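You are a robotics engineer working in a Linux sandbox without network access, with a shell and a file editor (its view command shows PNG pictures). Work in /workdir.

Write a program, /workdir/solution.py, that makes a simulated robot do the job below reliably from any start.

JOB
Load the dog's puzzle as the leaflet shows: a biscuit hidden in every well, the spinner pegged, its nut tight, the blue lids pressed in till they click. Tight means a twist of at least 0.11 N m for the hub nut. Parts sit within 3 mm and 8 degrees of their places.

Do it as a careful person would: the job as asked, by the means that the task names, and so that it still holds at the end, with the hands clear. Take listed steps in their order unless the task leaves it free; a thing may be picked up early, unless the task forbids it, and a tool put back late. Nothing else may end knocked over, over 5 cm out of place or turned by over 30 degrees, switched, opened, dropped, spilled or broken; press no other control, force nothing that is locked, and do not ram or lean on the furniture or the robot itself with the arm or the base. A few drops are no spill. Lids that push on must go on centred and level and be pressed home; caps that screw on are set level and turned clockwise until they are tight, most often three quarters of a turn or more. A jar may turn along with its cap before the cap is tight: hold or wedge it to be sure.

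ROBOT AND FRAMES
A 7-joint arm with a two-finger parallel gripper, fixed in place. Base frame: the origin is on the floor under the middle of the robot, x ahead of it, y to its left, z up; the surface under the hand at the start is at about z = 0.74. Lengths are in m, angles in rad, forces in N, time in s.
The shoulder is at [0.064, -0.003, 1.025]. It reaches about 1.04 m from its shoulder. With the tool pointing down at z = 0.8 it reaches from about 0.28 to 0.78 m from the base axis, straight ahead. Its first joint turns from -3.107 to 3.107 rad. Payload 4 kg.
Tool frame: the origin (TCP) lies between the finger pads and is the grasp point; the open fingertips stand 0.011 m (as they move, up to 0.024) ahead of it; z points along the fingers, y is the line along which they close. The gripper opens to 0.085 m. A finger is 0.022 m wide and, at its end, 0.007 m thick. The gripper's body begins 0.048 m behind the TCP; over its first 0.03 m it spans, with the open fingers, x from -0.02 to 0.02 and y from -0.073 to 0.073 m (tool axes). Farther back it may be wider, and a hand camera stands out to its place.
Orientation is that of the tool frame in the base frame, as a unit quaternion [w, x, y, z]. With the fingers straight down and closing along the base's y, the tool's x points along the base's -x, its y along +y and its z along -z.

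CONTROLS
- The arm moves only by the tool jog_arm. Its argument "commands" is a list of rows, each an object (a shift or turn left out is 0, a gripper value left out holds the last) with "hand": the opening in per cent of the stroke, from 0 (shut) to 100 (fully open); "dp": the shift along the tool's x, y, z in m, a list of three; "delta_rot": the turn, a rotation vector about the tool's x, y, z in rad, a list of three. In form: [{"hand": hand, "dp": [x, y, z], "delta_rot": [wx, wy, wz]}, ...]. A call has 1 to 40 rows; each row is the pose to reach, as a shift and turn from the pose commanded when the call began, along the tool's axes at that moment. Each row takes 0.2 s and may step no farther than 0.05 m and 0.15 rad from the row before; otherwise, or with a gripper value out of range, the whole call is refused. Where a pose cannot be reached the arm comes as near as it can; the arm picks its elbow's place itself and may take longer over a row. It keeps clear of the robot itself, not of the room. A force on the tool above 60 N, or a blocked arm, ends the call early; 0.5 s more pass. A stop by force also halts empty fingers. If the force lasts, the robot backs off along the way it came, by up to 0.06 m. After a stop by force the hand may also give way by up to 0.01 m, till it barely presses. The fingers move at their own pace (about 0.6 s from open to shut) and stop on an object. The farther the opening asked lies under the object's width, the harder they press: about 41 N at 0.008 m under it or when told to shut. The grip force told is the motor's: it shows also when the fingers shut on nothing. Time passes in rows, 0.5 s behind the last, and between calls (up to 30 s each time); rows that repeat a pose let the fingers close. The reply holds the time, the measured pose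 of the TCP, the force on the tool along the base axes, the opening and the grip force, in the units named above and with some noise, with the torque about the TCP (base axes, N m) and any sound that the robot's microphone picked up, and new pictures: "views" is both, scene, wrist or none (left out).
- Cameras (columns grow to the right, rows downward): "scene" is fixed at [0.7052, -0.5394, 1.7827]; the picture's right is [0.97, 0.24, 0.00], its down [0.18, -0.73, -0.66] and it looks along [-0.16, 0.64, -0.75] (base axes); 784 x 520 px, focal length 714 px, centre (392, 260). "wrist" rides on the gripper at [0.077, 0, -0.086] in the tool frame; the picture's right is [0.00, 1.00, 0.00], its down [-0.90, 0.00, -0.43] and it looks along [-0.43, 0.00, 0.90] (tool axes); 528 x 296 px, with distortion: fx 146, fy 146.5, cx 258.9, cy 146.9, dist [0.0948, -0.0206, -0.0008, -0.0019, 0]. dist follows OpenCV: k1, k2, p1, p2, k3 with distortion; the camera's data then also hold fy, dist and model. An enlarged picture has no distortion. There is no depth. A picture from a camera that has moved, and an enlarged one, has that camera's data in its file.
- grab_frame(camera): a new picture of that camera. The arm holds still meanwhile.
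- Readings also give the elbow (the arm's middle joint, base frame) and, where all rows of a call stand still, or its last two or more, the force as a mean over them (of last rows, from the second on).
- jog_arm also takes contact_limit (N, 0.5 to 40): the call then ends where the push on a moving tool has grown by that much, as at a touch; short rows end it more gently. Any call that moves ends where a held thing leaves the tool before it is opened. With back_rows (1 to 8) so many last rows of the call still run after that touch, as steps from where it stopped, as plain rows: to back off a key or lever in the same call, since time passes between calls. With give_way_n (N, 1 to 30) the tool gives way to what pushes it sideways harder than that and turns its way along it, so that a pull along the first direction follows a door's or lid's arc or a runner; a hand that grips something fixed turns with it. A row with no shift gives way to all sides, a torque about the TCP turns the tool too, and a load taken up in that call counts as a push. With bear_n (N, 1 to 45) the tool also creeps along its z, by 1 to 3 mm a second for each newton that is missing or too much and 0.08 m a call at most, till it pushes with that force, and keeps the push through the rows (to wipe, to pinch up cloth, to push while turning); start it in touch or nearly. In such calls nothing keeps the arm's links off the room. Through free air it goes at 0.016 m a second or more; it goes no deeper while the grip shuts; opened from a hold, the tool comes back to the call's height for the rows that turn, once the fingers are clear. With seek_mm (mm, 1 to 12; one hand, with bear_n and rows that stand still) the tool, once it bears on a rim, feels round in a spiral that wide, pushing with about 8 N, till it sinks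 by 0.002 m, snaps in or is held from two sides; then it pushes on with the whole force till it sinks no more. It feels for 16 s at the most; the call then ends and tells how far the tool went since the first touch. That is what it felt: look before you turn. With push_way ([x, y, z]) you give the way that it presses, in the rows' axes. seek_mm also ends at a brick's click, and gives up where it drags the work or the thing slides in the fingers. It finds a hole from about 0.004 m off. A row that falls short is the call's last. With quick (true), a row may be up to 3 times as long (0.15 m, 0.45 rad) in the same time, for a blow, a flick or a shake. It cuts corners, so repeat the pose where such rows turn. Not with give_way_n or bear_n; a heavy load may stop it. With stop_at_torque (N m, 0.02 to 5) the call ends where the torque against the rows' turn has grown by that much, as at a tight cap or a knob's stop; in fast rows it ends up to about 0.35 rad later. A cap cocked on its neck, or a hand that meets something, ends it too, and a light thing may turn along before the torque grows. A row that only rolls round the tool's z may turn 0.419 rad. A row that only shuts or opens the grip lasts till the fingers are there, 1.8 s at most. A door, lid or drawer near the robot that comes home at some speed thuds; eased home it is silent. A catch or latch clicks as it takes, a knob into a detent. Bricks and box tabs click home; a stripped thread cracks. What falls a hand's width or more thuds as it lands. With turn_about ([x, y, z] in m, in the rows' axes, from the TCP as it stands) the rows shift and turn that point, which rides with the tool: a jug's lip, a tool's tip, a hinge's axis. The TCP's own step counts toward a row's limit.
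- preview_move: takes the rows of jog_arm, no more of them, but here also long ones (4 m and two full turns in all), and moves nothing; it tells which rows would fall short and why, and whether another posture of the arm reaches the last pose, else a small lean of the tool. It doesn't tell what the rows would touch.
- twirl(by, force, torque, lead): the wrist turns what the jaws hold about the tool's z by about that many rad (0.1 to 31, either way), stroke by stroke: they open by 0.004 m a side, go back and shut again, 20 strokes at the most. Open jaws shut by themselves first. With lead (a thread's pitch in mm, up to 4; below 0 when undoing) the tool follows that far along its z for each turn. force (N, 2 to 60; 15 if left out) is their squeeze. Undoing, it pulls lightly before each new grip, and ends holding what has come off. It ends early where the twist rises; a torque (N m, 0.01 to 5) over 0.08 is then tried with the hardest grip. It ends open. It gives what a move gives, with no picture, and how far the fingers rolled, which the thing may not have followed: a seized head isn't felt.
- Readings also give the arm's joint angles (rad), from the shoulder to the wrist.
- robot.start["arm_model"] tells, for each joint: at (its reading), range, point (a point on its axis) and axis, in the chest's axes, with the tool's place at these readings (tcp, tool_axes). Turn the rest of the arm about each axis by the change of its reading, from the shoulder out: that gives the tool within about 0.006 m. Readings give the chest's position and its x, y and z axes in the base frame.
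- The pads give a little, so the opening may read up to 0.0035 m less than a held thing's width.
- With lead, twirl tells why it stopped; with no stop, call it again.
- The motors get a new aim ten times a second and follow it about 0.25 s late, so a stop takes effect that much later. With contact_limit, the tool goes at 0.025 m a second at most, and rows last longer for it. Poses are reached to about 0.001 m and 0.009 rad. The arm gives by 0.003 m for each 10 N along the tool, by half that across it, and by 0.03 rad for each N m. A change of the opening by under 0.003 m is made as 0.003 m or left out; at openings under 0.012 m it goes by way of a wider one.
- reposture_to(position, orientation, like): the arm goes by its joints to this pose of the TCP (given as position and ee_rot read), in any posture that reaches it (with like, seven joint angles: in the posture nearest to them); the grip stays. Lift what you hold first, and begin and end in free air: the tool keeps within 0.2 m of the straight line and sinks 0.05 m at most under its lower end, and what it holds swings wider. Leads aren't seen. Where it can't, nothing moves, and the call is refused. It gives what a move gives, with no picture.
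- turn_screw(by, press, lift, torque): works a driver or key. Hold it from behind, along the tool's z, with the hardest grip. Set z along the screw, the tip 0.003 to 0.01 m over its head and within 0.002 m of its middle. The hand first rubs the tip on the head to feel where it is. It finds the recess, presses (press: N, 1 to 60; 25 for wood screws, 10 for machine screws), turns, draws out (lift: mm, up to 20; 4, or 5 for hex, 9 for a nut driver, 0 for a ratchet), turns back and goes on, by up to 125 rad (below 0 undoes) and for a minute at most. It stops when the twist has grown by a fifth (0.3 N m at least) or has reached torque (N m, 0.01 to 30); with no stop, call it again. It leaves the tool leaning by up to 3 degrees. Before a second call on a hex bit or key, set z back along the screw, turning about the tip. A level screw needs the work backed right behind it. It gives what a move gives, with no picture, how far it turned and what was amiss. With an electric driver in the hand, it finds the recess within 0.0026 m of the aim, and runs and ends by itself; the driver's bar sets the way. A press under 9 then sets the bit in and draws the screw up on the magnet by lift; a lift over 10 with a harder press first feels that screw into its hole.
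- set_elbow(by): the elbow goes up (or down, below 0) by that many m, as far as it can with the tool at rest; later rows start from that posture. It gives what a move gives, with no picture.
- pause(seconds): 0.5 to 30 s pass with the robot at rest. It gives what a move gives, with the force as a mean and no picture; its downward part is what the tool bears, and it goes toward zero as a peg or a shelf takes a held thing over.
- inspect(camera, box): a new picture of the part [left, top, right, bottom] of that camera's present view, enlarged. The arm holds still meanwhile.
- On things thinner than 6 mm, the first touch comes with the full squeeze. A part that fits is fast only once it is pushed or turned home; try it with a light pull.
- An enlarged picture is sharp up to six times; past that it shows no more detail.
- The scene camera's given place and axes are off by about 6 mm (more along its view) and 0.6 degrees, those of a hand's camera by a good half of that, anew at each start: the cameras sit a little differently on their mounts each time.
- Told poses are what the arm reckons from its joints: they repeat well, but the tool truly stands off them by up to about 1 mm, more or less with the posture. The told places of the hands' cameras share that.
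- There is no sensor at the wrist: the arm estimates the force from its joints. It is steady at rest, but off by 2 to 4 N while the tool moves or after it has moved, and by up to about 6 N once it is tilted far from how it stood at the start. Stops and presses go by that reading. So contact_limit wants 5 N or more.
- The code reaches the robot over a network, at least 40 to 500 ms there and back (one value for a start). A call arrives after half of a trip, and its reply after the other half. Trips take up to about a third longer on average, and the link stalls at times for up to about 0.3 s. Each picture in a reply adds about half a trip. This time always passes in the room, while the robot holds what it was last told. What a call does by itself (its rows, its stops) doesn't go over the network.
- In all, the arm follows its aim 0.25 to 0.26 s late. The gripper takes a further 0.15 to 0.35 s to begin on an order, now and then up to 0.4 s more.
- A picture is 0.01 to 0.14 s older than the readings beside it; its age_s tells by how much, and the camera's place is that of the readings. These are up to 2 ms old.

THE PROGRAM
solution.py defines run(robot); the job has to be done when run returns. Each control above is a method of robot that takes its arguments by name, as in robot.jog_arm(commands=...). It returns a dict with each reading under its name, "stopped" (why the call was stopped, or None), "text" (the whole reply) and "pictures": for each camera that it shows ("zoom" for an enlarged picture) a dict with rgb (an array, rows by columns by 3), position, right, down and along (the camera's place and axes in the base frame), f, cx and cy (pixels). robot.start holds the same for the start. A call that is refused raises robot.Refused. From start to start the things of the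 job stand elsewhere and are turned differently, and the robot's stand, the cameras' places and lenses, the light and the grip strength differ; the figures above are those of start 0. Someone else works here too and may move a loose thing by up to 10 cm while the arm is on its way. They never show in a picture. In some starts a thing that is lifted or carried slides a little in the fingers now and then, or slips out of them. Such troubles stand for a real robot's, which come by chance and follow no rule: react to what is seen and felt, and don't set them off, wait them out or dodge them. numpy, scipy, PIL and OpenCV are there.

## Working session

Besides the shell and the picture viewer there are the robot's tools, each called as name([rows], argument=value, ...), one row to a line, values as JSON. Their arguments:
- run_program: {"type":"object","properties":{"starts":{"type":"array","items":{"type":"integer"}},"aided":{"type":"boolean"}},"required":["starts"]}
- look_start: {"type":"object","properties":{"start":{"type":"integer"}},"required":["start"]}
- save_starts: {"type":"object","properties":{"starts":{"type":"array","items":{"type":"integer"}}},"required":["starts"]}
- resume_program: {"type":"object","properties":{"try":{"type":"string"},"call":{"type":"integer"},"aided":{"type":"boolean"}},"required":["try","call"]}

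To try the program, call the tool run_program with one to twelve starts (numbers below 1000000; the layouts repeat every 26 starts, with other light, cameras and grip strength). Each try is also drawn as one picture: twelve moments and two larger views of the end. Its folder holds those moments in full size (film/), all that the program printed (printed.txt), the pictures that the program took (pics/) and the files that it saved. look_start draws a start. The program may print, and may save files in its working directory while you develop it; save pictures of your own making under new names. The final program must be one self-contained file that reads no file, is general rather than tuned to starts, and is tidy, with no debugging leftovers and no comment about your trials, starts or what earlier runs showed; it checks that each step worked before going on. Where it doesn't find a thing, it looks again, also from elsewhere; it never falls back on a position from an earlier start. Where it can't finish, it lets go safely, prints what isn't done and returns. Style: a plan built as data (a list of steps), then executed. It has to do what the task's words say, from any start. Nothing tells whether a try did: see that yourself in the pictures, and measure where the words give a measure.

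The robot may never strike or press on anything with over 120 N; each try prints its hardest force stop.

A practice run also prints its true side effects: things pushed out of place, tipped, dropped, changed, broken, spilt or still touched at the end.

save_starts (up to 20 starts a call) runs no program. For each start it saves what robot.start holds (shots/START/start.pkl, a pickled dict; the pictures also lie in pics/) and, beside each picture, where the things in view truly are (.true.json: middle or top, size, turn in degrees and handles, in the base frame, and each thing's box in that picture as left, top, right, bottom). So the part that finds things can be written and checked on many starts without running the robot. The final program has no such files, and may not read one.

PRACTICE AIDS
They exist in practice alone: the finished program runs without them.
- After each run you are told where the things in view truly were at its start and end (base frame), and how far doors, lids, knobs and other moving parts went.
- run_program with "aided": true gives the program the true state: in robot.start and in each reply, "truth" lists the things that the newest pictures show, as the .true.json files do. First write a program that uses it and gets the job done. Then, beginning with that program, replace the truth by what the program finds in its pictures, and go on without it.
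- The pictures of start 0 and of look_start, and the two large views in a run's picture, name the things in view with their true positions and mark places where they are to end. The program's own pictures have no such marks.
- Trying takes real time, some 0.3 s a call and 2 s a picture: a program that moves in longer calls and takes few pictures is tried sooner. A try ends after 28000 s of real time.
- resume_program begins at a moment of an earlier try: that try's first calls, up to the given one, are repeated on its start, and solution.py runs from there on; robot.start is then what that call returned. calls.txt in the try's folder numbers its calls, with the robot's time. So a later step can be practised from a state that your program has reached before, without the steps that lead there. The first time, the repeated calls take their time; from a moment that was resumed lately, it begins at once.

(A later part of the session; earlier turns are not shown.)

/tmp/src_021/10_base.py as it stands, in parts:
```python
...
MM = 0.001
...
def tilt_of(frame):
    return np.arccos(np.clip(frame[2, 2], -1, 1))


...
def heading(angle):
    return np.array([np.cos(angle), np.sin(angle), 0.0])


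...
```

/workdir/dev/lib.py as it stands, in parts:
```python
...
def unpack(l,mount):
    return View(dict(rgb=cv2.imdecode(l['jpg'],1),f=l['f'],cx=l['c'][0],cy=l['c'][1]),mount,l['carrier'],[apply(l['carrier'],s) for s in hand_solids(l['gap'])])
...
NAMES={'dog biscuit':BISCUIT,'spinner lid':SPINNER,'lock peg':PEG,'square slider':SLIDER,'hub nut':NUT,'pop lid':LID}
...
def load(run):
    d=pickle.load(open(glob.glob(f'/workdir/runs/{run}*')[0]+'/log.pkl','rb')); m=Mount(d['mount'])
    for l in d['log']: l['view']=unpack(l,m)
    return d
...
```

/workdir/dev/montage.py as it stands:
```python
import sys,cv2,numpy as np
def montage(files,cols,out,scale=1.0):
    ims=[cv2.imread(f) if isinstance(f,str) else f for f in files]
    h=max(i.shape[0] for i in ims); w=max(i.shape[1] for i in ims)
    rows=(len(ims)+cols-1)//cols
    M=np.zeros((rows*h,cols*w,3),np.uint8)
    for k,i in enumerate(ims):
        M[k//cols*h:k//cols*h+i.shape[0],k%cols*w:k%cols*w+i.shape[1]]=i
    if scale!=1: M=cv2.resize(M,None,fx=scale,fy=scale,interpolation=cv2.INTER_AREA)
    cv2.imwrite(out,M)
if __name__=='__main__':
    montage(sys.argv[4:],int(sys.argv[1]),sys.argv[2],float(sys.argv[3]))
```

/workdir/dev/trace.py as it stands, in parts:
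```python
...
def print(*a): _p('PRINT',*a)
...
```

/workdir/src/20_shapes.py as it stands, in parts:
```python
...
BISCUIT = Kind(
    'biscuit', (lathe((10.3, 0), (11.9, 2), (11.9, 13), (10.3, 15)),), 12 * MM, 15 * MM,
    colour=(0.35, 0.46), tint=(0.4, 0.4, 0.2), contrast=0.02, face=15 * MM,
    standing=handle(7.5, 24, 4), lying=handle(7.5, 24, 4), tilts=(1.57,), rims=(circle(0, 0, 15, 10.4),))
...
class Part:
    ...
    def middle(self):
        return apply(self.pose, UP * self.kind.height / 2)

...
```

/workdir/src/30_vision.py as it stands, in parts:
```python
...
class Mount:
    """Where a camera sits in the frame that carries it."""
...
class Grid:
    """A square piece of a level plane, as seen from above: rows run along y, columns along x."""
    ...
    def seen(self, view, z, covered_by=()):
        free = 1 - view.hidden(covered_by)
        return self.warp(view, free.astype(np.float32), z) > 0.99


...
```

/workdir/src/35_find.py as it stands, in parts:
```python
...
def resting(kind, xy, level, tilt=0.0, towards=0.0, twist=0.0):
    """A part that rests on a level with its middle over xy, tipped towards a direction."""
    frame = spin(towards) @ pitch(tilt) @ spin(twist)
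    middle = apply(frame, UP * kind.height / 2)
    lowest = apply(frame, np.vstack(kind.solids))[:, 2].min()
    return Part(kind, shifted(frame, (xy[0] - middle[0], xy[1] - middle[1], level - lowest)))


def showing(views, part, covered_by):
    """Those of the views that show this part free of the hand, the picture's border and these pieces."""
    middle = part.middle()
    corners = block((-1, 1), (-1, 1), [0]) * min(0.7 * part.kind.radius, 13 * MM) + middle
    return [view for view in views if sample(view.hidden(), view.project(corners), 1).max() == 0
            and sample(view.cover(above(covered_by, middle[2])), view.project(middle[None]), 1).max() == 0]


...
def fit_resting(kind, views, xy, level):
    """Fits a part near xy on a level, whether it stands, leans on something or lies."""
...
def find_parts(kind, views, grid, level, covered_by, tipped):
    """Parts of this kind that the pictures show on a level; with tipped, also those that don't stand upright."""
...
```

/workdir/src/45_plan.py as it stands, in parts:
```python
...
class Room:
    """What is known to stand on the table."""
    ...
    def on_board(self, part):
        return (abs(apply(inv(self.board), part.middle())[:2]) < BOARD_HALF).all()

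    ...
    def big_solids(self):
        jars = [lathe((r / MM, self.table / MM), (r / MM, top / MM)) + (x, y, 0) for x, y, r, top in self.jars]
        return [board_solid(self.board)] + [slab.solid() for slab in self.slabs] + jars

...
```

```bash
cd /workdir/dev && cat > mk_tipped.py <<'EOF'
# collects search pictures that show tipped parts
exec(open('lib.py').read())
cases=[]
for run in sorted(glob.glob('/workdir/runs/02[18]_*')):
    d=pickle.load(open(run+'/log.pkl','rb')); L=d['log']; seen={}
    for i in range(len(L)-1):
        for tag in ('search_near','examine'):
            if L[i]['tag']==tag and L[i+1]['tag']==tag:
                tr=L[i+1]['truth']; tr=tr['things'] if isinstance(tr,dict) else tr
                for t in tr or []:
                    if t['name'] in NAMES and 'centre' in t and 45<t.get('tilt',0)<170 and t['centre'][2]<0.765:
                        m=Mount(d['mount']); vs=[unpack(l,m) for l in L[i:i+2]]; k=NAMES[t['name']]; c=np.array(t['centre'])
                        if showing(vs,resting(k,c,0.74),[]) and not Room(L[i]['board']).on_board(resting(k,c,0.74)):
                            key=(tag,t['name'],tuple((c*100).round())); seen[key]=seen.get(key,0)+1
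                            if seen[key]<=3: cases.append(dict(run=run[-11:],i=i,tag=tag,L=L[i:i+2],mount=d['mount'],t=t))
    del d,L
pickle.dump(cases,open('/workdir/tmp/tipped.pkl','wb')); print(len(cases))
EOF
python mk_tipped.py; cat > t_tipped.py <<'EOF'
exec(open('lib.py').read())
cases=pickle.load(open('/workdir/tmp/tipped.pkl','rb')); rng=np.random.default_rng(0); tot=[0,0]
for c in cases:
    m=Mount(c['mount']); vs=[unpack(l,m) for l in c['L']]; t=c['t']; k=NAMES[t['name']]; P=np.array(t['centre']); room=Room(c['L'][0]['board']); t0=time.time()
    if c['tag']=='search_near':
        f=[p for p in find_parts(k,vs,Grid(P,0.07,2*MM),room.table,room.big_solids(),True) if norm(p.middle()-P)<0.04]
    else:
        f=[fit_resting(k,vs[:1],P[:2]+12*MM*heading(a)[:2],room.table) for a in (0,2.1,4.2)]
    ok=[norm(p.middle()-P)<0.004 and abs(np.degrees(tilt_of(p.pose))-t['tilt'])<15 or k is BISCUIT and norm(p.middle()-P)<0.004 for p in f]
    tot[0]+=any(ok) if c['tag']=='search_near' else np.mean(ok); tot[1]+=1
    print(c['run'],c['i'],c['tag'],k.name,t['tilt'],[f"{'OK' if o else 'BAD'} {p.share:.2f} {norm(p.middle()-P)*1000:.0f}" for p,o in zip(f,ok)],f'{time.time()-t0:.1f}s')
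print(tot)
EOF
python t_tipped.py
```

```text
33
021_start11 70 search_near peg 82 ['BAD 0.69 16'] 0.7s
021_start11 73 examine peg 82 ['BAD 0.30 19', 'BAD 0.29 17', 'BAD 0.37 5'] 1.0s
021_start11 79 search_near peg 82 [] 1.0s
021_start11 126 examine peg 82 ['BAD 0.44 17', 'BAD 0.35 17', 'BAD 0.42 14'] 1.1s
021_start11 132 search_near peg 82 [] 1.0s
021_start11 179 examine peg 82 ['BAD 0.43 17', 'BAD 0.28 17', 'BAD 0.22 16'] 1.1s
021_start13 77 search_near peg 82 ['BAD 0.78 18'] 0.8s
021_start13 85 search_near peg 82 ['OK 0.90 1'] 1.0s
021_start13 88 examine peg 82 ['BAD 0.31 17', 'BAD 0.40 20', 'OK 0.41 4'] 1.0s
021_start13 263 examine blue lid 117 ['BAD 0.60 10', 'OK 0.94 3', 'OK 0.92 3'] 1.3s
021_start13 268 search_near blue lid 117 ['OK 0.95 1'] 0.7s
021_start13 287 examine blue lid 117 ['BAD 0.58 9', 'OK 1.00 2', 'OK 1.00 2'] 1.4s
/021_start6 78 search_near peg 82 ['OK 0.90 1'] 0.5s
/021_start6 81 examine peg 82 ['BAD 0.34 19', 'BAD 0.23 16', 'BAD 0.34 9'] 1.0s
/021_start6 87 search_near peg 82 ['OK 0.95 1'] 0.8s
/021_start6 90 examine peg 82 ['BAD 0.52 16', 'BAD 0.19 17', 'BAD 0.25 4'] 1.1s
/021_start7 74 search_near peg 82 [] 1.0s
/021_start7 105 examine peg 82 ['BAD 0.23 20', 'BAD 0.37 16', 'BAD 0.36 18'] 1.1s
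/021_start7 111 search_near peg 82 [] 1.3s
/021_start7 116 examine peg 82 ['BAD 0.41 16', 'BAD 0.45 18', 'BAD 0.40 16'] 1.0s
/021_start7 173 search_near nut 90 [] 0.0s
/021_start7 188 examine nut 90 ['BAD 0.39 7', 'BAD 0.35 6', 'BAD 0.15 11'] 1.1s
/021_start7 192 search_near nut 90 [] 0.0s
/021_start7 207 examine nut 90 ['BAD 0.38 7', 'BAD 0.24 6', 'BAD 0.17 11'] 1.2s
/021_start8 72 search_near peg 82 ['BAD 0.78 22', 'OK 1.00 1'] 0.6s
/021_start8 80 search_near peg 82 ['OK 0.83 1'] 1.1s
/021_start8 83 examine peg 82 ['BAD 0.35 17', 'BAD 0.45 18', 'BAD 0.38 18'] 1.1s
/021_start8 100 search_near nut 148 ['BAD 0.82 6'] 1.2s
/021_start8 103 examine nut 148 ['BAD 0.19 10', 'BAD 0.48 7', 'BAD 0.32 11'] 1.3s
/021_start8 113 search_near nut 90 ['OK 0.90 1'] 1.4s
/021_start8 119 examine nut 90 ['BAD 0.38 7', 'BAD 0.27 8', 'BAD 0.35 7'] 1.0s
028_start11 2 search_near peg 82 ['BAD 0.57 18'] 0.7s
028_start11 13 search_near peg 82 [] 1.0s
[np.float64(8.666666666666666), 33]
```

```bash
cd /workdir; ls; wc -l src/*; cat src/10_base.py src/20_shapes.py
```

```text
dev
pics
runs
shots
solution.py
src
start0
tab.py
tab2.py
tmp
   87 src/10_base.py
  184 src/20_shapes.py
  306 src/30_vision.py
  142 src/35_find.py
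   93 src/36_room.py
  138 src/40_arm.py
  260 src/45_plan.py
  638 src/50_job.py
   69 src/60_run.py
 1917 total
"""Loads the dog's puzzle as its leaflet shows.

The job is the list of steps that make_plan() builds. Every part is found in pictures, measured from close by with a
fit of its outline, gripped, measured again in the fingers, set into its seat by touch and checked there.
Lengths are in m and angles in rad; a pose is a 4 x 4 matrix.
"""
from contextlib import suppress
from dataclasses import dataclass
from functools import partial
from itertools import combinations

import cv2
import numpy as np
from numpy.linalg import inv, norm
from scipy import ndimage
from scipy.sparse.csgraph import dijkstra
from scipy.spatial.transform import Rotation

MM = 0.001
UP = np.array([0.0, 0.0, 1.0])


class Trouble(Exception):
    """A step did not work out."""


# ---------------------------------------------------------------------------------------------------------- poses

def pose(place=(0, 0, 0), turn=(0, 0, 0)):
    result = np.eye(4)
    result[:3, :3] = cv2.Rodrigues(np.array(turn, float))[0]
    result[:3, 3] = place
    return result


def spin(angle):
    return pose(turn=(0, 0, angle))


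def pitch(angle):
    return pose(turn=(0, angle, 0))


def shifted(frame, by):
    return pose(by) @ frame


def apply(frame, points):
    return np.asarray(points) @ frame[:3, :3].T + frame[:3, 3]


def turn_of(frame):
    return Rotation.from_matrix(frame[:3, :3]).as_rotvec()


def yaw_of(frame):
    return np.arctan2(frame[1, 0] - frame[0, 1], frame[0, 0] + frame[1, 1])


def tilt_of(frame):
    return np.arccos(np.clip(frame[2, 2], -1, 1))


def level_at(frame, z):
    """A level pose at height z with the place and the turn that frame has from above."""
    return pose([*frame[:2, 3], z], (0, 0, yaw_of(frame)))


def apart(a, b):
    """The distance of two poses as seen from above."""
    return norm(a[:2, 3] - b[:2, 3])


def heading(angle):
    return np.array([np.cos(angle), np.sin(angle), 0.0])


def tool_pose(place, yaw, lean=0.0):
    """Fingers down with the camera's side towards yaw, then leant about the line along which they close."""
    return pose(place, (0, 0, yaw)) @ pose(turn=(np.pi, 0, 0)) @ pitch(lean)


def hand_yaw(tool):
    """The direction of the camera's side."""
    return np.arctan2(tool[0, 1], -tool[1, 1])


# --------------------------------------------------------------------------------------------------------- shapes

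def lathe(*profile):
    """The corners of a convex turned piece, from (radius, height) pairs in mm."""
    angles = np.arange(48) * np.pi / 24
    return np.vstack([np.c_[r * np.cos(angles), r * np.sin(angles), np.full(48, z)] for r, z in profile]) * MM


def prism(sides, *profile):
    """The corners of a prism with blunt edges, from (flat's distance, corner's distance, height) in mm."""
    corners = []
    for flat, corner, z in profile:
        half = min(np.arccos(flat / corner), np.pi / sides)
        corners += [corner * heading(2 * np.pi * k / sides + side * half) + z * UP
                    for k in range(sides) for side in (-1, 1)]
    return np.array(corners) * MM


def block(x, y, z):
    return np.array([[a, b, c] for a in x for b in y for c in z])


def circle(x, y, z, radius):
    """Points on a rim given in mm, each with the direction away from its middle."""
    outward = np.array([heading(a) for a in np.linspace(0, 2 * np.pi, int(16 + 1.5 * radius), endpoint=False)])
    return np.c_[(np.array([x, y, z]) + radius * outward) * MM, outward]


def rectangle(x, y, half_x, half_y, way):
    """Points on a rectangle given in mm, each with the direction out of it (way 1) or into it (way -1)."""
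    rows = []
    for side in (-1, 1):
        rows += [[(x + t) * MM, (y + side * half_y) * MM, 0, 0, side * way, 0] for t in np.arange(3 - half_x, half_x - 2, 5)]
        rows += [[(x + side * half_x) * MM, (y + t) * MM, 0, side * way, 0, 0] for t in np.arange(3 - half_y, half_y - 2, 5)]
    return np.array(rows)


@dataclass(frozen=True)
class Handle:
    """Where the fingers take a part."""
    waist: float            # the height along its axis
    width: float            # its width there
    reach: float            # how far below that point the fingertips go


def handle(*millimetres):
    return Handle(*np.array(millimetres) * MM)


@dataclass(frozen=True, eq=False)
class Kind:
    """A kind of part. Its frame lies in the middle of its underside, z up."""
    name: str
    solids: tuple           # convex pieces
    radius: float
    height: float
    colour: tuple           # log of red over green, and of green over blue
    tint: tuple             # weights of log red, green and blue whose sum is higher on the part than round it
    contrast: float         # by how much at least
    face: float             # the height of what shows most of it from above
    standing: Handle
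    lying: Handle           # for a part that has tipped over
    tilts: tuple            # at which it can lie on a flat top, other than upright
    sides: int = 0          # how many turns of it look alike; 0 for a round part
    rims: tuple = ()        # rims that show in its top
    most_lean: float = 1.7  # of the fingers against its axis, when it is set in


KNOB = (lathe((7.6, 11), (7.6, 17)), lathe((7.6, 17), (8.8, 24), (8.8, 29), (7, 31)))
BISCUIT = Kind(
    'biscuit', (lathe((10.3, 0), (11.9, 2), (11.9, 13), (10.3, 15)),), 12 * MM, 15 * MM,
    colour=(0.35, 0.46), tint=(0.4, 0.4, 0.2), contrast=0.02, face=15 * MM,
    standing=handle(7.5, 24, 4), lying=handle(7.5, 24, 4), tilts=(1.57,), rims=(circle(0, 0, 15, 10.4),))
SPINNER = Kind(
    'spinner', (lathe((55, 0), (55.8, 0.8), (55.8, 9.2), (55, 10)), lathe((15, 10), (15, 25))), 56 * MM, 25 * MM,
    colour=(-0.48, 0.1), tint=(-1, 1, 0), contrast=0.15, face=10 * MM,
    standing=handle(18, 30, 5.5), lying=handle(18, 30, 5.5), tilts=(), sides=1,
    rims=(circle(0, -38, 9.7, 7.3), circle(0, 35, 9.7, 13.1), circle(0, 0, 25, 5.4)))
PEG = Kind(
    'peg', (lathe((6, 0), (6.8, 1), (6.8, 26.5)), lathe((10.4, 26.3), (10.4, 42.3), (9.7, 43))), 10.5 * MM, 43 * MM,
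    colour=(0.64, 0.18), tint=(1, -1, 0), contrast=0.1, face=38 * MM,
    standing=handle(34, 21, 5), lying=handle(34, 21, 10), tilts=(1.5, np.pi))
NUT = Kind(
    'nut', (lathe((7.3, 0), (7.3, 5.3)), prism(6, (13.6, 14.8, 5.3), (13.6, 14.8, 15.5), (12.3, 13.3, 16.9))),
    15 * MM, 17 * MM, colour=(0.1, 0.08), tint=(-1.5, 0, 0.7), contrast=0.1, face=15 * MM,
    standing=handle(10.5, 29.5, 5.5), lying=handle(10.5, 29.5, 10), tilts=(1.57, np.pi), sides=6, most_lean=0.06)
SLIDER = Kind(
    'slider', (prism(4, (19.7, 27, 0), (19.7, 27, 10.5), (18.9, 26, 11.3)), *KNOB), 27 * MM, 31 * MM,
    colour=(0.18, 0.58), tint=(0, 1, -1), contrast=0.1, face=11 * MM,
    standing=handle(25, 17.6, 10), lying=handle(5.5, 39.4, 10), tilts=(1.57, 2.06), sides=4)
LID = Kind(
    'blue lid', (lathe((18.75, 0), (18.75, 10.6), (18, 11.4)), *KNOB), 19 * MM, 31 * MM,
    colour=(-0.15, -0.23), tint=(-0.4, -0.6, 1), contrast=0.12, face=11 * MM,
    standing=handle(25, 17.6, 10), lying=handle(5.5, 37.5, 10), tilts=(1.57, 2.06), most_lean=0.4)
KINDS = (SPINNER, SLIDER, LID, PEG, NUT, BISCUIT)

# The board's frame lies in the middle of its top, x along it towards the lids' end. Its layout is in mm.
BOARD_HALF = np.array([140, 78]) * MM
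BOARD_THICKNESS = 33.7 * MM
BOARD_TOP = 0.74 + BOARD_THICKNESS      # about
STUD = (-72, 0)
PEG_HOLE = (-72, -38)
SPINNER_WELLS = ((-107, 0), (-37, 0))
TRACK_WELLS = ((25.5, 40), (104.5, 40))
LID_WELLS = ((18, -40), (65, -40), (112, -40))
STUD_SOLID = lathe((5, 0), (5, 25), (3, 35)) + np.array([*STUD, 0]) * MM
BOARD_EDGES = np.vstack(
    [rectangle(0, 0, 140.1, 78.1, -1), rectangle(65, 40, 59.9, 20.4, 1), circle(*PEG_HOLE, 0, 7.3)]
    + [circle(*well, 0, 14.3) for well in SPINNER_WELLS]
    + [circle(*well, -8, 14.3) for well in TRACK_WELLS + LID_WELLS]
    + [circle(*well, 0, 19.4) for well in LID_WELLS])


def board_solid(board):
    return apply(board, block((-BOARD_HALF[0], BOARD_HALF[0]), (-BOARD_HALF[1], BOARD_HALF[1]), (-BOARD_THICKNESS, 0)))


@dataclass(eq=False)
class Part:
    kind: Kind
    pose: np.ndarray
    share: float = 1.0      # of its edges that were found where they belong
    handle: Handle = None

    def __post_init__(self):
        self.handle = self.handle or (self.kind.lying if tilt_of(self.pose) > 1.3 else self.kind.standing)

    def solids(self):
        return [apply(self.pose, solid) for solid in self.kind.solids]

    def middle(self):
        return apply(self.pose, UP * self.kind.height / 2)

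    def bottom(self):
        return np.vstack(self.solids())[:, 2].min()

    def moved(self, by):
        return Part(self.kind, by @ self.pose, self.share, self.handle)

    def upright(self):
        return tilt_of(self.pose) < 0.13

    def is_at(self, other):
        way, kind = self.middle() - other.middle(), self.kind
        return kind is other.kind and norm(way[:2]) < 1.2 * kind.radius and abs(way[2]) < 0.85 * kind.height

    def surroundings(self, margin=12 * MM):
        half = np.array([-1, 1]) * (self.kind.radius + margin)
        return self.middle() + block(half, half, np.array([-0.5, 0.5]) * self.kind.height)


def fingertip(gap):
    """How far the fingertips stand ahead of the TCP at this opening."""
    return np.sqrt(0.0572 ** 2 - (gap / 2 - 0.0049) ** 2) - 0.0327


def hand_solids(gap):
    """The pieces of the hand that its own camera sees, in the tool's frame."""
    tip, inner = fingertip(gap), gap / 2
    pieces = [block((-0.022, 0.03), (-0.04, 0.04), (-0.06, -0.048))]
    for side in (-1, 1):
        pad = block((-0.0115, 0.0115), side * np.array([inner, inner + 0.008]), (tip - 0.04, tip))
        link = block((-0.014, 0.014), side * np.array([inner + 0.005, inner + 0.016]), (tip - 0.045, tip - 0.013))
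        knuckle = np.vstack([block((-0.02, 0.02), side * np.array([inner, inner + 0.03]), [tip - 0.04]),
                             block((-0.02, 0.02), side * np.array([0.008, 0.075]), [-0.06])])
        pieces += [pad, link, knuckle]
    return pieces


def hand_balls(gap):
    """Balls (x, y, z, radius) that cover the hand and the wrist, in the tool's frame."""
    tip, inner = fingertip(gap), gap / 2
    balls = [(0, 0, -0.068, 0.03), (0.085, 0, -0.1, 0.027), (0.055, 0, -0.115, 0.022), (-0.047, 0, -0.108, 0.025),
             (0, 0, -0.3095, 0.065)]
    balls += [(0, 0, -z, 0.048) for z in np.arange(0.115, 0.3, 0.03)]
    for side in (-1, 1):
        for x in (-0.007, 0, 0.007):
            balls += [(x, side * (inner + 0.0035), tip - back, 0.004) for back in (0.004, 0.011)]
            balls += [(x, side * (inner + 0.008), tip - back, 0.008) for back in (0.021, 0.032)]
        balls += [(0, side * (inner + 0.016), tip - 0.046, 0.018), (0, side * (0.036 + inner / 2), -0.045, 0.019),
                  (0, side * 0.054, -0.068, 0.021), (0.06, side * 0.028, -0.15, 0.025)]
    return np.array(balls)
```

```bash
cd /workdir; cat src/30_vision.py src/35_find.py
```

```text
# ----------------------------------------------------------------------------------------- pictures and edge fits

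DRIFT = 0.4 * MM        # how far the arm's errors may shift a thing from one picture to another


class Mount:
    """Where a camera sits in the frame that carries it."""

    def __init__(self, frame):
        self.frame = frame


def told_camera(picture):
    frame = pose(picture['position'])
    frame[:3, :3] = Rotation.from_matrix(np.c_[picture['right'], picture['down'], picture['along']]).as_matrix()
    return frame


class View:
    """A picture without distortion. The hand's camera is carried by the tool, the scene camera by the base."""

    def __init__(self, picture, mount, carrier=np.eye(4), hidden_by=()):
        self.rgb = np.asarray(picture['rgb'])
        self.focal = float(picture['f'])
        self.centre = np.array([picture['cx'], picture['cy']], float)
        self.mount, self.carrier = mount, carrier
        smooth = cv2.GaussianBlur(self.rgb.astype(np.float32), (0, 0), 0.8)
        self.planes, self.log = cv2.split(smooth), np.log(smooth + 25)
        self.hand_mask = self.cover(hidden_by, 3)

    def camera(self):
        return self.carrier @ self.mount.frame

    def project(self, points):
        seen = apply(inv(self.camera()), points)
        return self.centre + self.focal * seen[..., :2] / np.maximum(seen[..., 2:], 0.005)

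    def scale(self, point):
        """Pixels for a metre at this point."""
        return self.focal / max(apply(inv(self.camera()), point)[2], 0.02)

    def on_level(self, pixel, z):
        """The point at height z that this pixel shows."""
        camera = self.camera()
        ray = camera[:3, :3] @ np.r_[(np.asarray(pixel) - self.centre) / self.focal, 1]
        return camera[:3, 3] + ray * (z - camera[2, 3]) / ray[2]

    def cover(self, solids, margin=0):
        """The mask of what these convex pieces cover."""
        mask = np.zeros(self.rgb.shape[:2], np.uint8)
        for solid in solids:
            hull = cv2.convexHull(np.clip(self.project(solid), -4000, 4000).round().astype(np.int32))
            cv2.fillConvexPoly(mask, hull, 1)
        return cv2.dilate(mask, np.ones((2 * margin + 1,) * 2, np.uint8))

    def hidden(self, covered_by=()):
        """The mask of the hand and of these pieces."""
        return self.hand_mask | self.cover(covered_by, 3) if len(covered_by) else self.hand_mask

    def channel(self, tint):
        return self.log @ np.array(tint, np.float32)

    def likeness(self, kind):
        """An image that is higher on such a part than round it. The nut's tint alone would favour the spinner."""
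        return self.channel(kind.tint) - (3 * self.channel(SPINNER.tint).clip(0) if kind is NUT else 0)


def sample(image, pixels, outside=np.nan):
    return ndimage.map_coordinates(image, [pixels[..., 1], pixels[..., 0]], order=1, cval=outside, output=float)


def rim_samples(view, frame, rims):
    """Rim points (in frame), their pixels, and the picture's direction across the rim."""
    points, outward = rims[:, :3], rims[:, 3:]
    pixels = view.project(apply(frame, points))
    along = view.project(apply(frame, points + 1e-4 * np.cross(UP, outward))) - pixels
    across = np.c_[along[:, 1], -along[:, 0]] / (norm(along, axis=1)[:, None] + 1e-12)
    away = view.project(apply(frame, points + 1e-4 * outward)) - pixels
    return points, pixels, across * np.sign((across * away).sum(1))[:, None]


def outline_samples(view, frame, solids):
    """The like for the outline of convex pieces, with the directions pointing into them."""
    corners = [view.project(apply(frame, solid)).astype(np.float32) for solid in solids]
    hulls = [cv2.convexHull(c, returnPoints=False).ravel() for c in corners]
    found = []
    for solid, corner, first in zip(solids, corners, hulls):
        second = np.roll(first, -1)
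        step = corner[second] - corner[first]
        length = norm(step, axis=1) + 1e-6
        run = np.r_[0, np.cumsum(length)]
        at = np.linspace(0, run[-1], int(np.clip(run[-1] / 4, 40, 160)), endpoint=False)
        edge = np.searchsorted(run, at, 'right') - 1
        share = ((at - run[edge]) / length[edge])[:, None]
        points = solid[first[edge]] * (1 - share) + solid[second[edge]] * share
        pixels = view.project(apply(frame, points))
        free = np.ones(len(at), bool)
        for other, hull in zip(corners, hulls):
            if other is not corner:
                free &= [cv2.pointPolygonTest(other[hull], (float(u), float(v)), True) < -1 for u, v in pixels]
        found.append((points[free], pixels[free], (np.c_[-step[edge, 1], step[edge, 0]] / length[edge, None])[free]))
    return [np.concatenate(column) for column in zip(*found)]


@dataclass
class Edges:
    """Model points matched to the edges of one picture."""
    view: View
    points: np.ndarray
    across: np.ndarray
    found_at: np.ndarray
    visible: int

    def misses(self, frame):
        return (self.view.project(apply(frame, self.points)) * self.across).sum(1) - self.found_at

    def share(self, frame):
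        return (abs(self.misses(frame)) < max(1.0, 0.35 * MM * self.view.scale(frame[:3, 3]))).sum() / max(self.visible, 30)


def sharpen(view, pixels, across):
    """How far across from these pixels the colour changes fastest: that is where an edge lies, on any ground."""
    offsets = np.arange(-5, 6) / 2
    line = pixels[:, None] + offsets[None, :, None] * across[:, None]
    beside = across[:, None, ::-1] * (1, -1)
    colours = [sample(plane, line - beside, 0) + sample(plane, line + beside, 0) for plane in view.planes]
    change = norm(np.gradient(colours, axis=2), axis=0)
    best = (change * np.exp(-(offsets / 3) ** 2)).argmax(axis=1).clip(1, len(offsets) - 2)
    before, peak, after = (change[np.arange(len(best)), best + k] for k in (-1, 0, 1))
    return offsets[best] + 0.25 * np.clip((before - after) / (before - 2 * peak + after - 1e-9), -1, 1)


def match_edges(view, image, samples, hidden, reach, least, signed=True):
    """Looks across each sample, reach pixels either way, for the steepest rise of the image."""
    points, pixels, across = samples
    offsets = np.arange(-2 * np.ceil(reach), 2 * np.ceil(reach) + 1) / 2
    line = pixels[:, None] + offsets[None, :, None] * across[:, None]
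    visible = sample(hidden, pixels, 1) == 0
    left, right = (sample(image, line + side * across[:, None, ::-1] * (1, -1)) for side in (-1, 1))
    slope = np.gradient(left + right, axis=1)
    slope = np.nan_to_num(slope if signed else abs(slope)) * (sample(hidden, line, 1) == 0)
    peaks = slope > least + 0.75 * abs(left - right)
    peaks[:, 1:-1] &= (slope[:, 1:-1] >= slope[:, :-2]) & (slope[:, 1:-1] > slope[:, 2:])
    peaks[:, [0, -1]] = False
    offset = offsets[np.argmax(peaks * slope * (1 - 0.5 * (offsets / offsets[-1]) ** 2), axis=1)]
    offset = offset + sharpen(view, pixels + offset[:, None] * across, across)
    good = visible & peaks.any(axis=1)
    return Edges(view, points[good], across[good], ((pixels * across).sum(1) + offset)[good], int(visible.sum()))


def board_matcher(view, covered_by=()):
    """A function that matches the board's rims in this picture, for a pose and a reach in m."""
    image = view.channel((0, 0.7, 0.3))

    def match(frame, reach):
        hidden = view.hidden([*covered_by, apply(frame, STUD_SOLID)])
        return match_edges(view, image, rim_samples(view, frame, BOARD_EDGES), hidden,
                           max(2.5, reach * view.scale(frame[:3, 3])), 0.015)
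    return match


def part_matcher(view, kind, floor=0.0):
    """The like for a part's outline above a floor and for the near side of its rims.

    A biscuit may be lighter or darker than the table.
    """
    image = view.likeness(kind)

    def match(frame, reach):
        outline = outline_samples(view, frame, kind.solids)
        samples = [[column[apply(frame, outline[0])[:, 2] > floor] for column in outline]]
        eye = apply(inv(frame), view.camera()[:3, 3])
        for rim in kind.rims if eye[2] > kind.height else ():
            found = rim_samples(view, frame, rim[rim[:, 3:] @ eye > 0])
            over = view.cover([apply(frame, solid) for solid in kind.solids if solid[:, 2].max() > rim[0, 2] + 1 * MM], 2)
            samples.append([column[sample(over, found[1], 1) == 0] for column in found])
        return match_edges(view, image, [np.concatenate(column) for column in zip(*samples)], view.hidden(),
                           max(2.5, reach * view.scale(frame[:3, 3])), 0.01, signed=kind is not BISCUIT)
    return match


def top_matcher(view, kind):
    """The like for the top of a biscuit in a well, which is lighter than the gap round it."""
    image = -view.channel(kind.tint)

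    def match(frame, reach):
        return match_edges(view, image, rim_samples(view, frame, kind.rims[0]), view.hidden(),
                           max(2.5, reach * view.scale(frame[:3, 3])), 0.015)
    return match


def solve(misses, start, spreads, tolerance):
    """Robust Gauss-Newton steps; spreads tell how far each unknown may be expected to lie from zero."""
    x = start.copy()
    slopes = np.stack([misses(x + step) for step in 1e-6 * np.eye(len(x))], axis=1)
    slopes = (slopes - misses(x)[:, None]) / 1e-6
    for _ in range(4):
        miss = misses(x)
        weights = 0.5 / (1 + (miss / tolerance) ** 2)
        x -= np.linalg.solve(slopes.T @ (weights[:, None] * slopes) + np.diag(spreads ** -2.0),
                             slopes.T @ (weights * miss) + x / spreads ** 2)
    return x


def fit_edges(matchers, placing, spreads, reaches):
    """Fits unknowns to edges; placing(unknowns) gives the thing's pose as each picture shows it.

    Returns the unknowns and, for each picture, the share of the visible edges that lie on the model.
    """
    x = np.zeros(len(spreads))
    for reach in reaches:
        frames = placing(x)
        edges = [match(frame, reach) for match, frame in zip(matchers, frames)]
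        x = solve(lambda trial: np.concatenate([e.misses(frame) for e, frame in zip(edges, placing(trial))]),
                  x, spreads, max(0.6, 0.25 * reach * edges[0].view.scale(frames[0][:3, 3])))
    return x, np.array([e.share(frame) for e, frame in zip(edges, placing(x))])


def fit_pose(matchers, guess, spreads, reaches, axes=None):
    """The pose as the last picture shows it, and the shares. The spreads are of a shift and a turn along axes (a pose)."""
    axes = guess if axes is None else axes
    rest = inv(axes) @ guess

    def placing(x):
        frame = axes @ pose(x[:3], x[3:6]) @ rest
        return [shifted(frame, drift) for drift in x[6:].reshape(-1, 3)] + [frame]

    x, shares = fit_edges(matchers, placing, np.r_[spreads, np.full(3 * len(matchers) - 3, DRIFT)], reaches)
    return placing(x)[-1], shares


def fit_mount(views, board):
    """Fits the board's pose along with the camera's place on the hand, which is updated. Returns it and the shares."""
    cameras = [view.camera() for view in views]

    def placing(x):
        return [camera @ inv(camera @ pose(x[6:9], x[9:12])) @ shifted(board @ pose(x[:3], x[3:6]), drift)
                for camera, drift in zip(cameras, x[12:].reshape(-1, 3))]

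    spreads = np.r_[0.02, 0.02, 0.001, 0.003, 0.003, 0.1, [0.005] * 3, [0.01] * 3, [DRIFT] * 3 * len(views)]
    x, shares = fit_edges([board_matcher(view) for view in views], placing, spreads, np.array([10, 7, 5, 3, 2, 1, 1]) * MM)
    views[0].mount.frame = views[0].mount.frame @ pose(x[6:9], x[9:12])
    return board @ pose(x[:3], x[3:6]), shares


class Grid:
    """A square piece of a level plane, as seen from above: rows run along y, columns along x."""

    def __init__(self, middle, half, cell):
        self.corner, self.cell = np.asarray(middle[:2]) - half, cell
        self.size = int(round(2 * half / cell)) + 1
        self.xy = self.corner + cell * np.stack(np.meshgrid(*[np.arange(self.size)] * 2), axis=-1)

    def cells(self, points):
        return (np.asarray(points)[..., :2] - self.corner) / self.cell

    def warp(self, view, image, z, outside=0):
        """The image of a view as it would lie on the plane at height z."""
        camera = inv(view.camera())
        onto = np.c_[camera[:3, 0] * self.cell, camera[:3, 1] * self.cell, apply(camera, np.r_[self.corner, z])]
        lens = np.array([[view.focal, 0, view.centre[0]], [0, view.focal, view.centre[1]], [0, 0, 1]])
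        top = cv2.warpPerspective(image, lens @ onto, (self.size,) * 2, flags=cv2.INTER_LINEAR | cv2.WARP_INVERSE_MAP,
                                  borderMode=cv2.BORDER_REPLICATE if outside is None else cv2.BORDER_CONSTANT,
                                  borderValue=outside or 0)
        if outside is not None:
            steps = np.arange(self.size)
            top[onto[2, 0] * steps + onto[2, 1] * steps[:, None] + onto[2, 2] <= 0] = outside
        return top

    def seen(self, view, z, covered_by=()):
        free = 1 - view.hidden(covered_by)
        return self.warp(view, free.astype(np.float32), z) > 0.99


def board_pattern(cell, yaw):
    """The board from above, light with dark wells on a darker ground."""
    half = int(0.17 / cell)
    grid = Grid((0, 0), half * cell, cell)
    xy = grid.xy @ spin(yaw)[:2, :2]
    beyond = (abs(xy) - BOARD_HALF).max(axis=-1)
    pattern = np.where(beyond < 0, 1.0, 0.0)
    for spot, radius in [(w, 14) for w in SPINNER_WELLS + TRACK_WELLS] + [(w, 17) for w in LID_WELLS] + [(PEG_HOLE, 7)]:
        pattern[norm(xy - np.array(spot) * MM, axis=-1) < radius * MM] = 0
    region = beyond < 0.012
    pattern = (pattern - ndimage.gaussian_filter(pattern, 0.012 / cell)) * region
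    pattern[region] -= pattern[region].mean()
    return pattern.astype(np.float32)


def search_board(view, z, middle, half, covered_by=()):
    """The pose at which the board fits this picture best, and the share of its edges that do."""
    grid = Grid(middle, half, 4 * MM)
    top = grid.warp(view, view.channel((0, 0.7, 0.3)), z, None)
    detail = np.tanh((top - cv2.GaussianBlur(top, (0, 0), 3)) / 0.12) * grid.seen(view, z, covered_by)
    guesses = []
    for yaw in np.arange(0, 2 * np.pi, np.pi / 45):
        score = cv2.filter2D(detail.astype(np.float32), -1, board_pattern(grid.cell, yaw), borderType=cv2.BORDER_CONSTANT)
        _, best, _, (column, row) = cv2.minMaxLoc(score)
        guesses.append((best, pose([*grid.xy[row, column], z], (0, 0, yaw))))
    guesses.sort(key=lambda guess: -guess[0])
    fits = [fit_pose([board_matcher(view, covered_by)], guess, (0.02, 0.02, 0.01, 0.01, 0.01, 0.1),
                     np.array([8, 5, 3, 2, 1]) * MM) for _, guess in guesses[:5]]
    frame, shares = max(fits, key=lambda fit: fit[1][0])
    return frame, shares[0]


# -------------------------------------------------------------------------------------------------- finding parts

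BAKED = (1, 0.8, -1)                # the tint that tells a biscuit's top from wood
WHITE = np.array([0.08, 0.06])      # its colour in the room's light


def above(solids, z):
    """What of these convex pieces can hide something at height z."""
    return [np.maximum(solid, (-np.inf, -np.inf, z)) for solid in solids]


def spot_parts(kind, views, grid, level, covered_by):
    """Spots that stand out all round as such a part would, the clearest first."""
    total, count = np.zeros((2, grid.size, grid.size))
    face = level + kind.face
    ring = (kind.radius + (2 if kind is BISCUIT else 4) * MM) / grid.cell * np.array([heading(a)[1::-1] for a in np.arange(12) * np.pi / 6])
    disc = cv2.getStructuringElement(cv2.MORPH_ELLIPSE, (2 * int(0.8 * kind.radius / grid.cell) + 1,) * 2)
    for view in views:
        top = grid.warp(view, view.channel(BAKED) if kind is BISCUIT else view.likeness(kind), face, None)
        seen = ndimage.minimum_filter(grid.seen(view, face), int(min(1.5 * kind.radius, 0.03) / grid.cell))
        seen &= grid.seen(view, face, above(covered_by, face))
        around = np.sort([np.roll(top, tuple(step), (0, 1)) for step in ring.round().astype(int)], axis=0)
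        total += seen * (cv2.filter2D(top, -1, disc / disc.sum()) - around[-6:-2].mean(axis=0))
        count += seen
    score = total / np.maximum(count + 0.5, 1)
    peaks = (score == ndimage.maximum_filter(score, int(2.5 * kind.radius / grid.cell))) & (score > kind.contrast)
    return grid.xy[peaks][np.argsort(-score[peaks])]


def resting(kind, xy, level, tilt=0.0, towards=0.0, twist=0.0):
    """A part that rests on a level with its middle over xy, tipped towards a direction."""
    frame = spin(towards) @ pitch(tilt) @ spin(twist)
    middle = apply(frame, UP * kind.height / 2)
    lowest = apply(frame, np.vstack(kind.solids))[:, 2].min()
    return Part(kind, shifted(frame, (xy[0] - middle[0], xy[1] - middle[1], level - lowest)))


def showing(views, part, covered_by):
    """Those of the views that show this part free of the hand, the picture's border and these pieces."""
    middle = part.middle()
    corners = block((-1, 1), (-1, 1), [0]) * min(0.7 * part.kind.radius, 13 * MM) + middle
    return [view for view in views if sample(view.hidden(), view.project(corners), 1).max() == 0
            and sample(view.cover(above(covered_by, middle[2])), view.project(middle[None]), 1).max() == 0]


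def has_colour(part, views, floor=0.0):
    """Whether the pictures show the part's colour, paler or deeper, where it is taken to be and above a floor."""
    logs = np.vstack([view.log[view.cover(above(part.solids(), floor)) > view.hidden()] for view in views])
    shades = WHITE + np.linspace(0.75, 2, 11)[:, None] * (part.kind.colour - WHITE)
    return len(logs) > 0 and norm(np.median(-np.diff(logs), axis=0) - shades, axis=1).min() < 0.2


def clearest(parts):
    return max(parts, key=lambda part: part.share)


def refit(guess, views, slack, sink, tip, matcher=part_matcher):
    """Fits a part that may lie off the guess by about slack sideways, sink in height and tip in its tilt."""
    kind = guess.kind
    turn = 0.3 if kind.sides or not guess.upright() else 1e-4
    frame, shares = fit_pose([matcher(view, kind) for view in views], guess.pose, (slack, slack, sink, tip, tip, turn),
                             np.r_[np.geomspace(1.3 * slack, 1 * MM, 4), 0.8 * MM], pose(guess.middle()))
    return Part(kind, frame, shares.mean())


def turns_of(part, views):
    """The turns of a part about its own axis that are worth a fit: for the spinner, that which shows its holes."""
    kind = part.kind
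    if kind is not SPINNER:
        yaws = np.arange(0, 2 * np.pi / kind.sides, 0.4) if kind.sides else [0]
        return [Part(kind, part.pose @ spin(yaw)) for yaw in yaws]
    holes = np.vstack([rim[:, :3] - rim[:, 3:] * inward for rim in kind.rims[:2] for inward in (3 * MM, 6 * MM)])
    frames = [part.pose @ spin(yaw) for yaw in np.arange(0, 2 * np.pi, 0.04)]
    points, paleness = np.array([apply(frame, holes) for frame in frames]), 0
    for view in views:
        green = sample(np.where(view.hidden(), np.nan, view.channel(kind.tint)), view.project(points))
        if np.isfinite(green).any():
            paleness += np.nansum(np.nanmedian(green) - green, axis=1)
    return [Part(kind, frames[np.argmax(paleness)])]


def fit_upright(kind, views, xy, level):
    guess = resting(kind, xy, level)
    sink = 4 * MM if kind is BISCUIT else 1 * MM
    if kind in (SPINNER, PEG):
        guess = refit(guess, views, 12 * MM, sink, 0.002)
    return clearest(refit(turned, views, 5 * MM, sink, 0.002) for turned in turns_of(guess, views))


def fit_resting(kind, views, xy, level):
    """Fits a part near xy on a level, whether it stands, leans on something or lies."""
    flat = fit_upright(kind, views, xy, level)
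    if kind is NUT:
        over = clearest(refit(resting(kind, xy, level, np.pi, way), views, 5 * MM, 1 * MM, 0.002) for way in (0, 0.35, 0.7))
        flat = max(flat, over, key=lambda part: part.share - 50 * abs(part.bottom() - level) + 0.02 * part.upright())
    if flat.share > 0.8:
        return flat
    ways, fits = np.arange(10) * np.pi / 5, []
    for way in ways:
        leaning = resting(kind, xy, level, 0.4 if kind is BISCUIT else 0.25, way, yaw_of(flat.pose) - way)
        fits.append(refit(leaning, views, 6 * MM, 3 * MM, 0.25))
        fits += [refit(resting(kind, xy, level, tilt, way), views, 6 * MM, 1 * MM, 0.01) for tilt in kind.tilts]
    tipped = refit(clearest(fits), views, 2 * MM, 1 * MM, 0.03)
    if kind is BISCUIT and tilt_of(tipped.pose) > np.pi / 2:
        tipped.pose = tipped.pose @ pose(kind.height * UP, (np.pi, 0, 0))
    return tipped if tipped.share > flat.share + 0.08 and -3 * MM < tipped.bottom() - level < 9 * MM else flat


def find_parts(kind, views, grid, level, covered_by, tipped):
    """Parts of this kind that the pictures show on a level; with tipped, also those that don't stand upright."""
    found = []
    for rank, xy in enumerate(spot_parts(kind, views, grid, level, covered_by)[:40 if kind is BISCUIT else 12]):
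        guess = resting(kind, xy, level)
        near = showing(views, guess, covered_by)
        if near and (kind is PEG or has_colour(guess, near)):
            part = (fit_resting if tipped and rank < 12 else fit_upright)(kind, near, xy, level)
            if part.share > (0.42 if part.upright() else 0.55) and has_colour(part, near):
                found.append(part)
    return found


def fit_held(guess, view, slide, tip):
    """Fits a part given in the tool's frame, which may have slid along the pads and tipped between them."""
    kind = guess.kind
    axes = view.carrier @ pose(apply(guess.pose, guess.handle.waist * UP))
    frame, shares = fit_pose([part_matcher(view, kind)], view.carrier @ guess.pose,
                             (max(slide, 1 * MM), 1 * MM, slide, 0.003, tip, 0.05 if kind.sides else 1e-4),
                             np.geomspace(max(slide, 2 * MM), 0.8 * MM, 5), axes)
    return Part(kind, inv(view.carrier) @ frame, shares[0], guess.handle)


def find_slide(held, view):
    """The part in the fingers, however it has slid or tipped there."""
    waist = pose(apply(held.pose, held.handle.waist * UP))
    found = fit_held(held, view, 3 * MM, 0.05)
    if found.share > 0.8:
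        return found
    other = clearest(fit_held(held.moved(waist @ pose((x * MM, 0, z * MM), (0, tip, 0)) @ inv(waist)), view, 4 * MM, 0.15)
                     for x, z in ((0, 0), (0, 6), (-5, 3), (5, 3)) for tip in (0, -0.3, 0.3))
    return other if other.share > found.share + 0.08 else found
```

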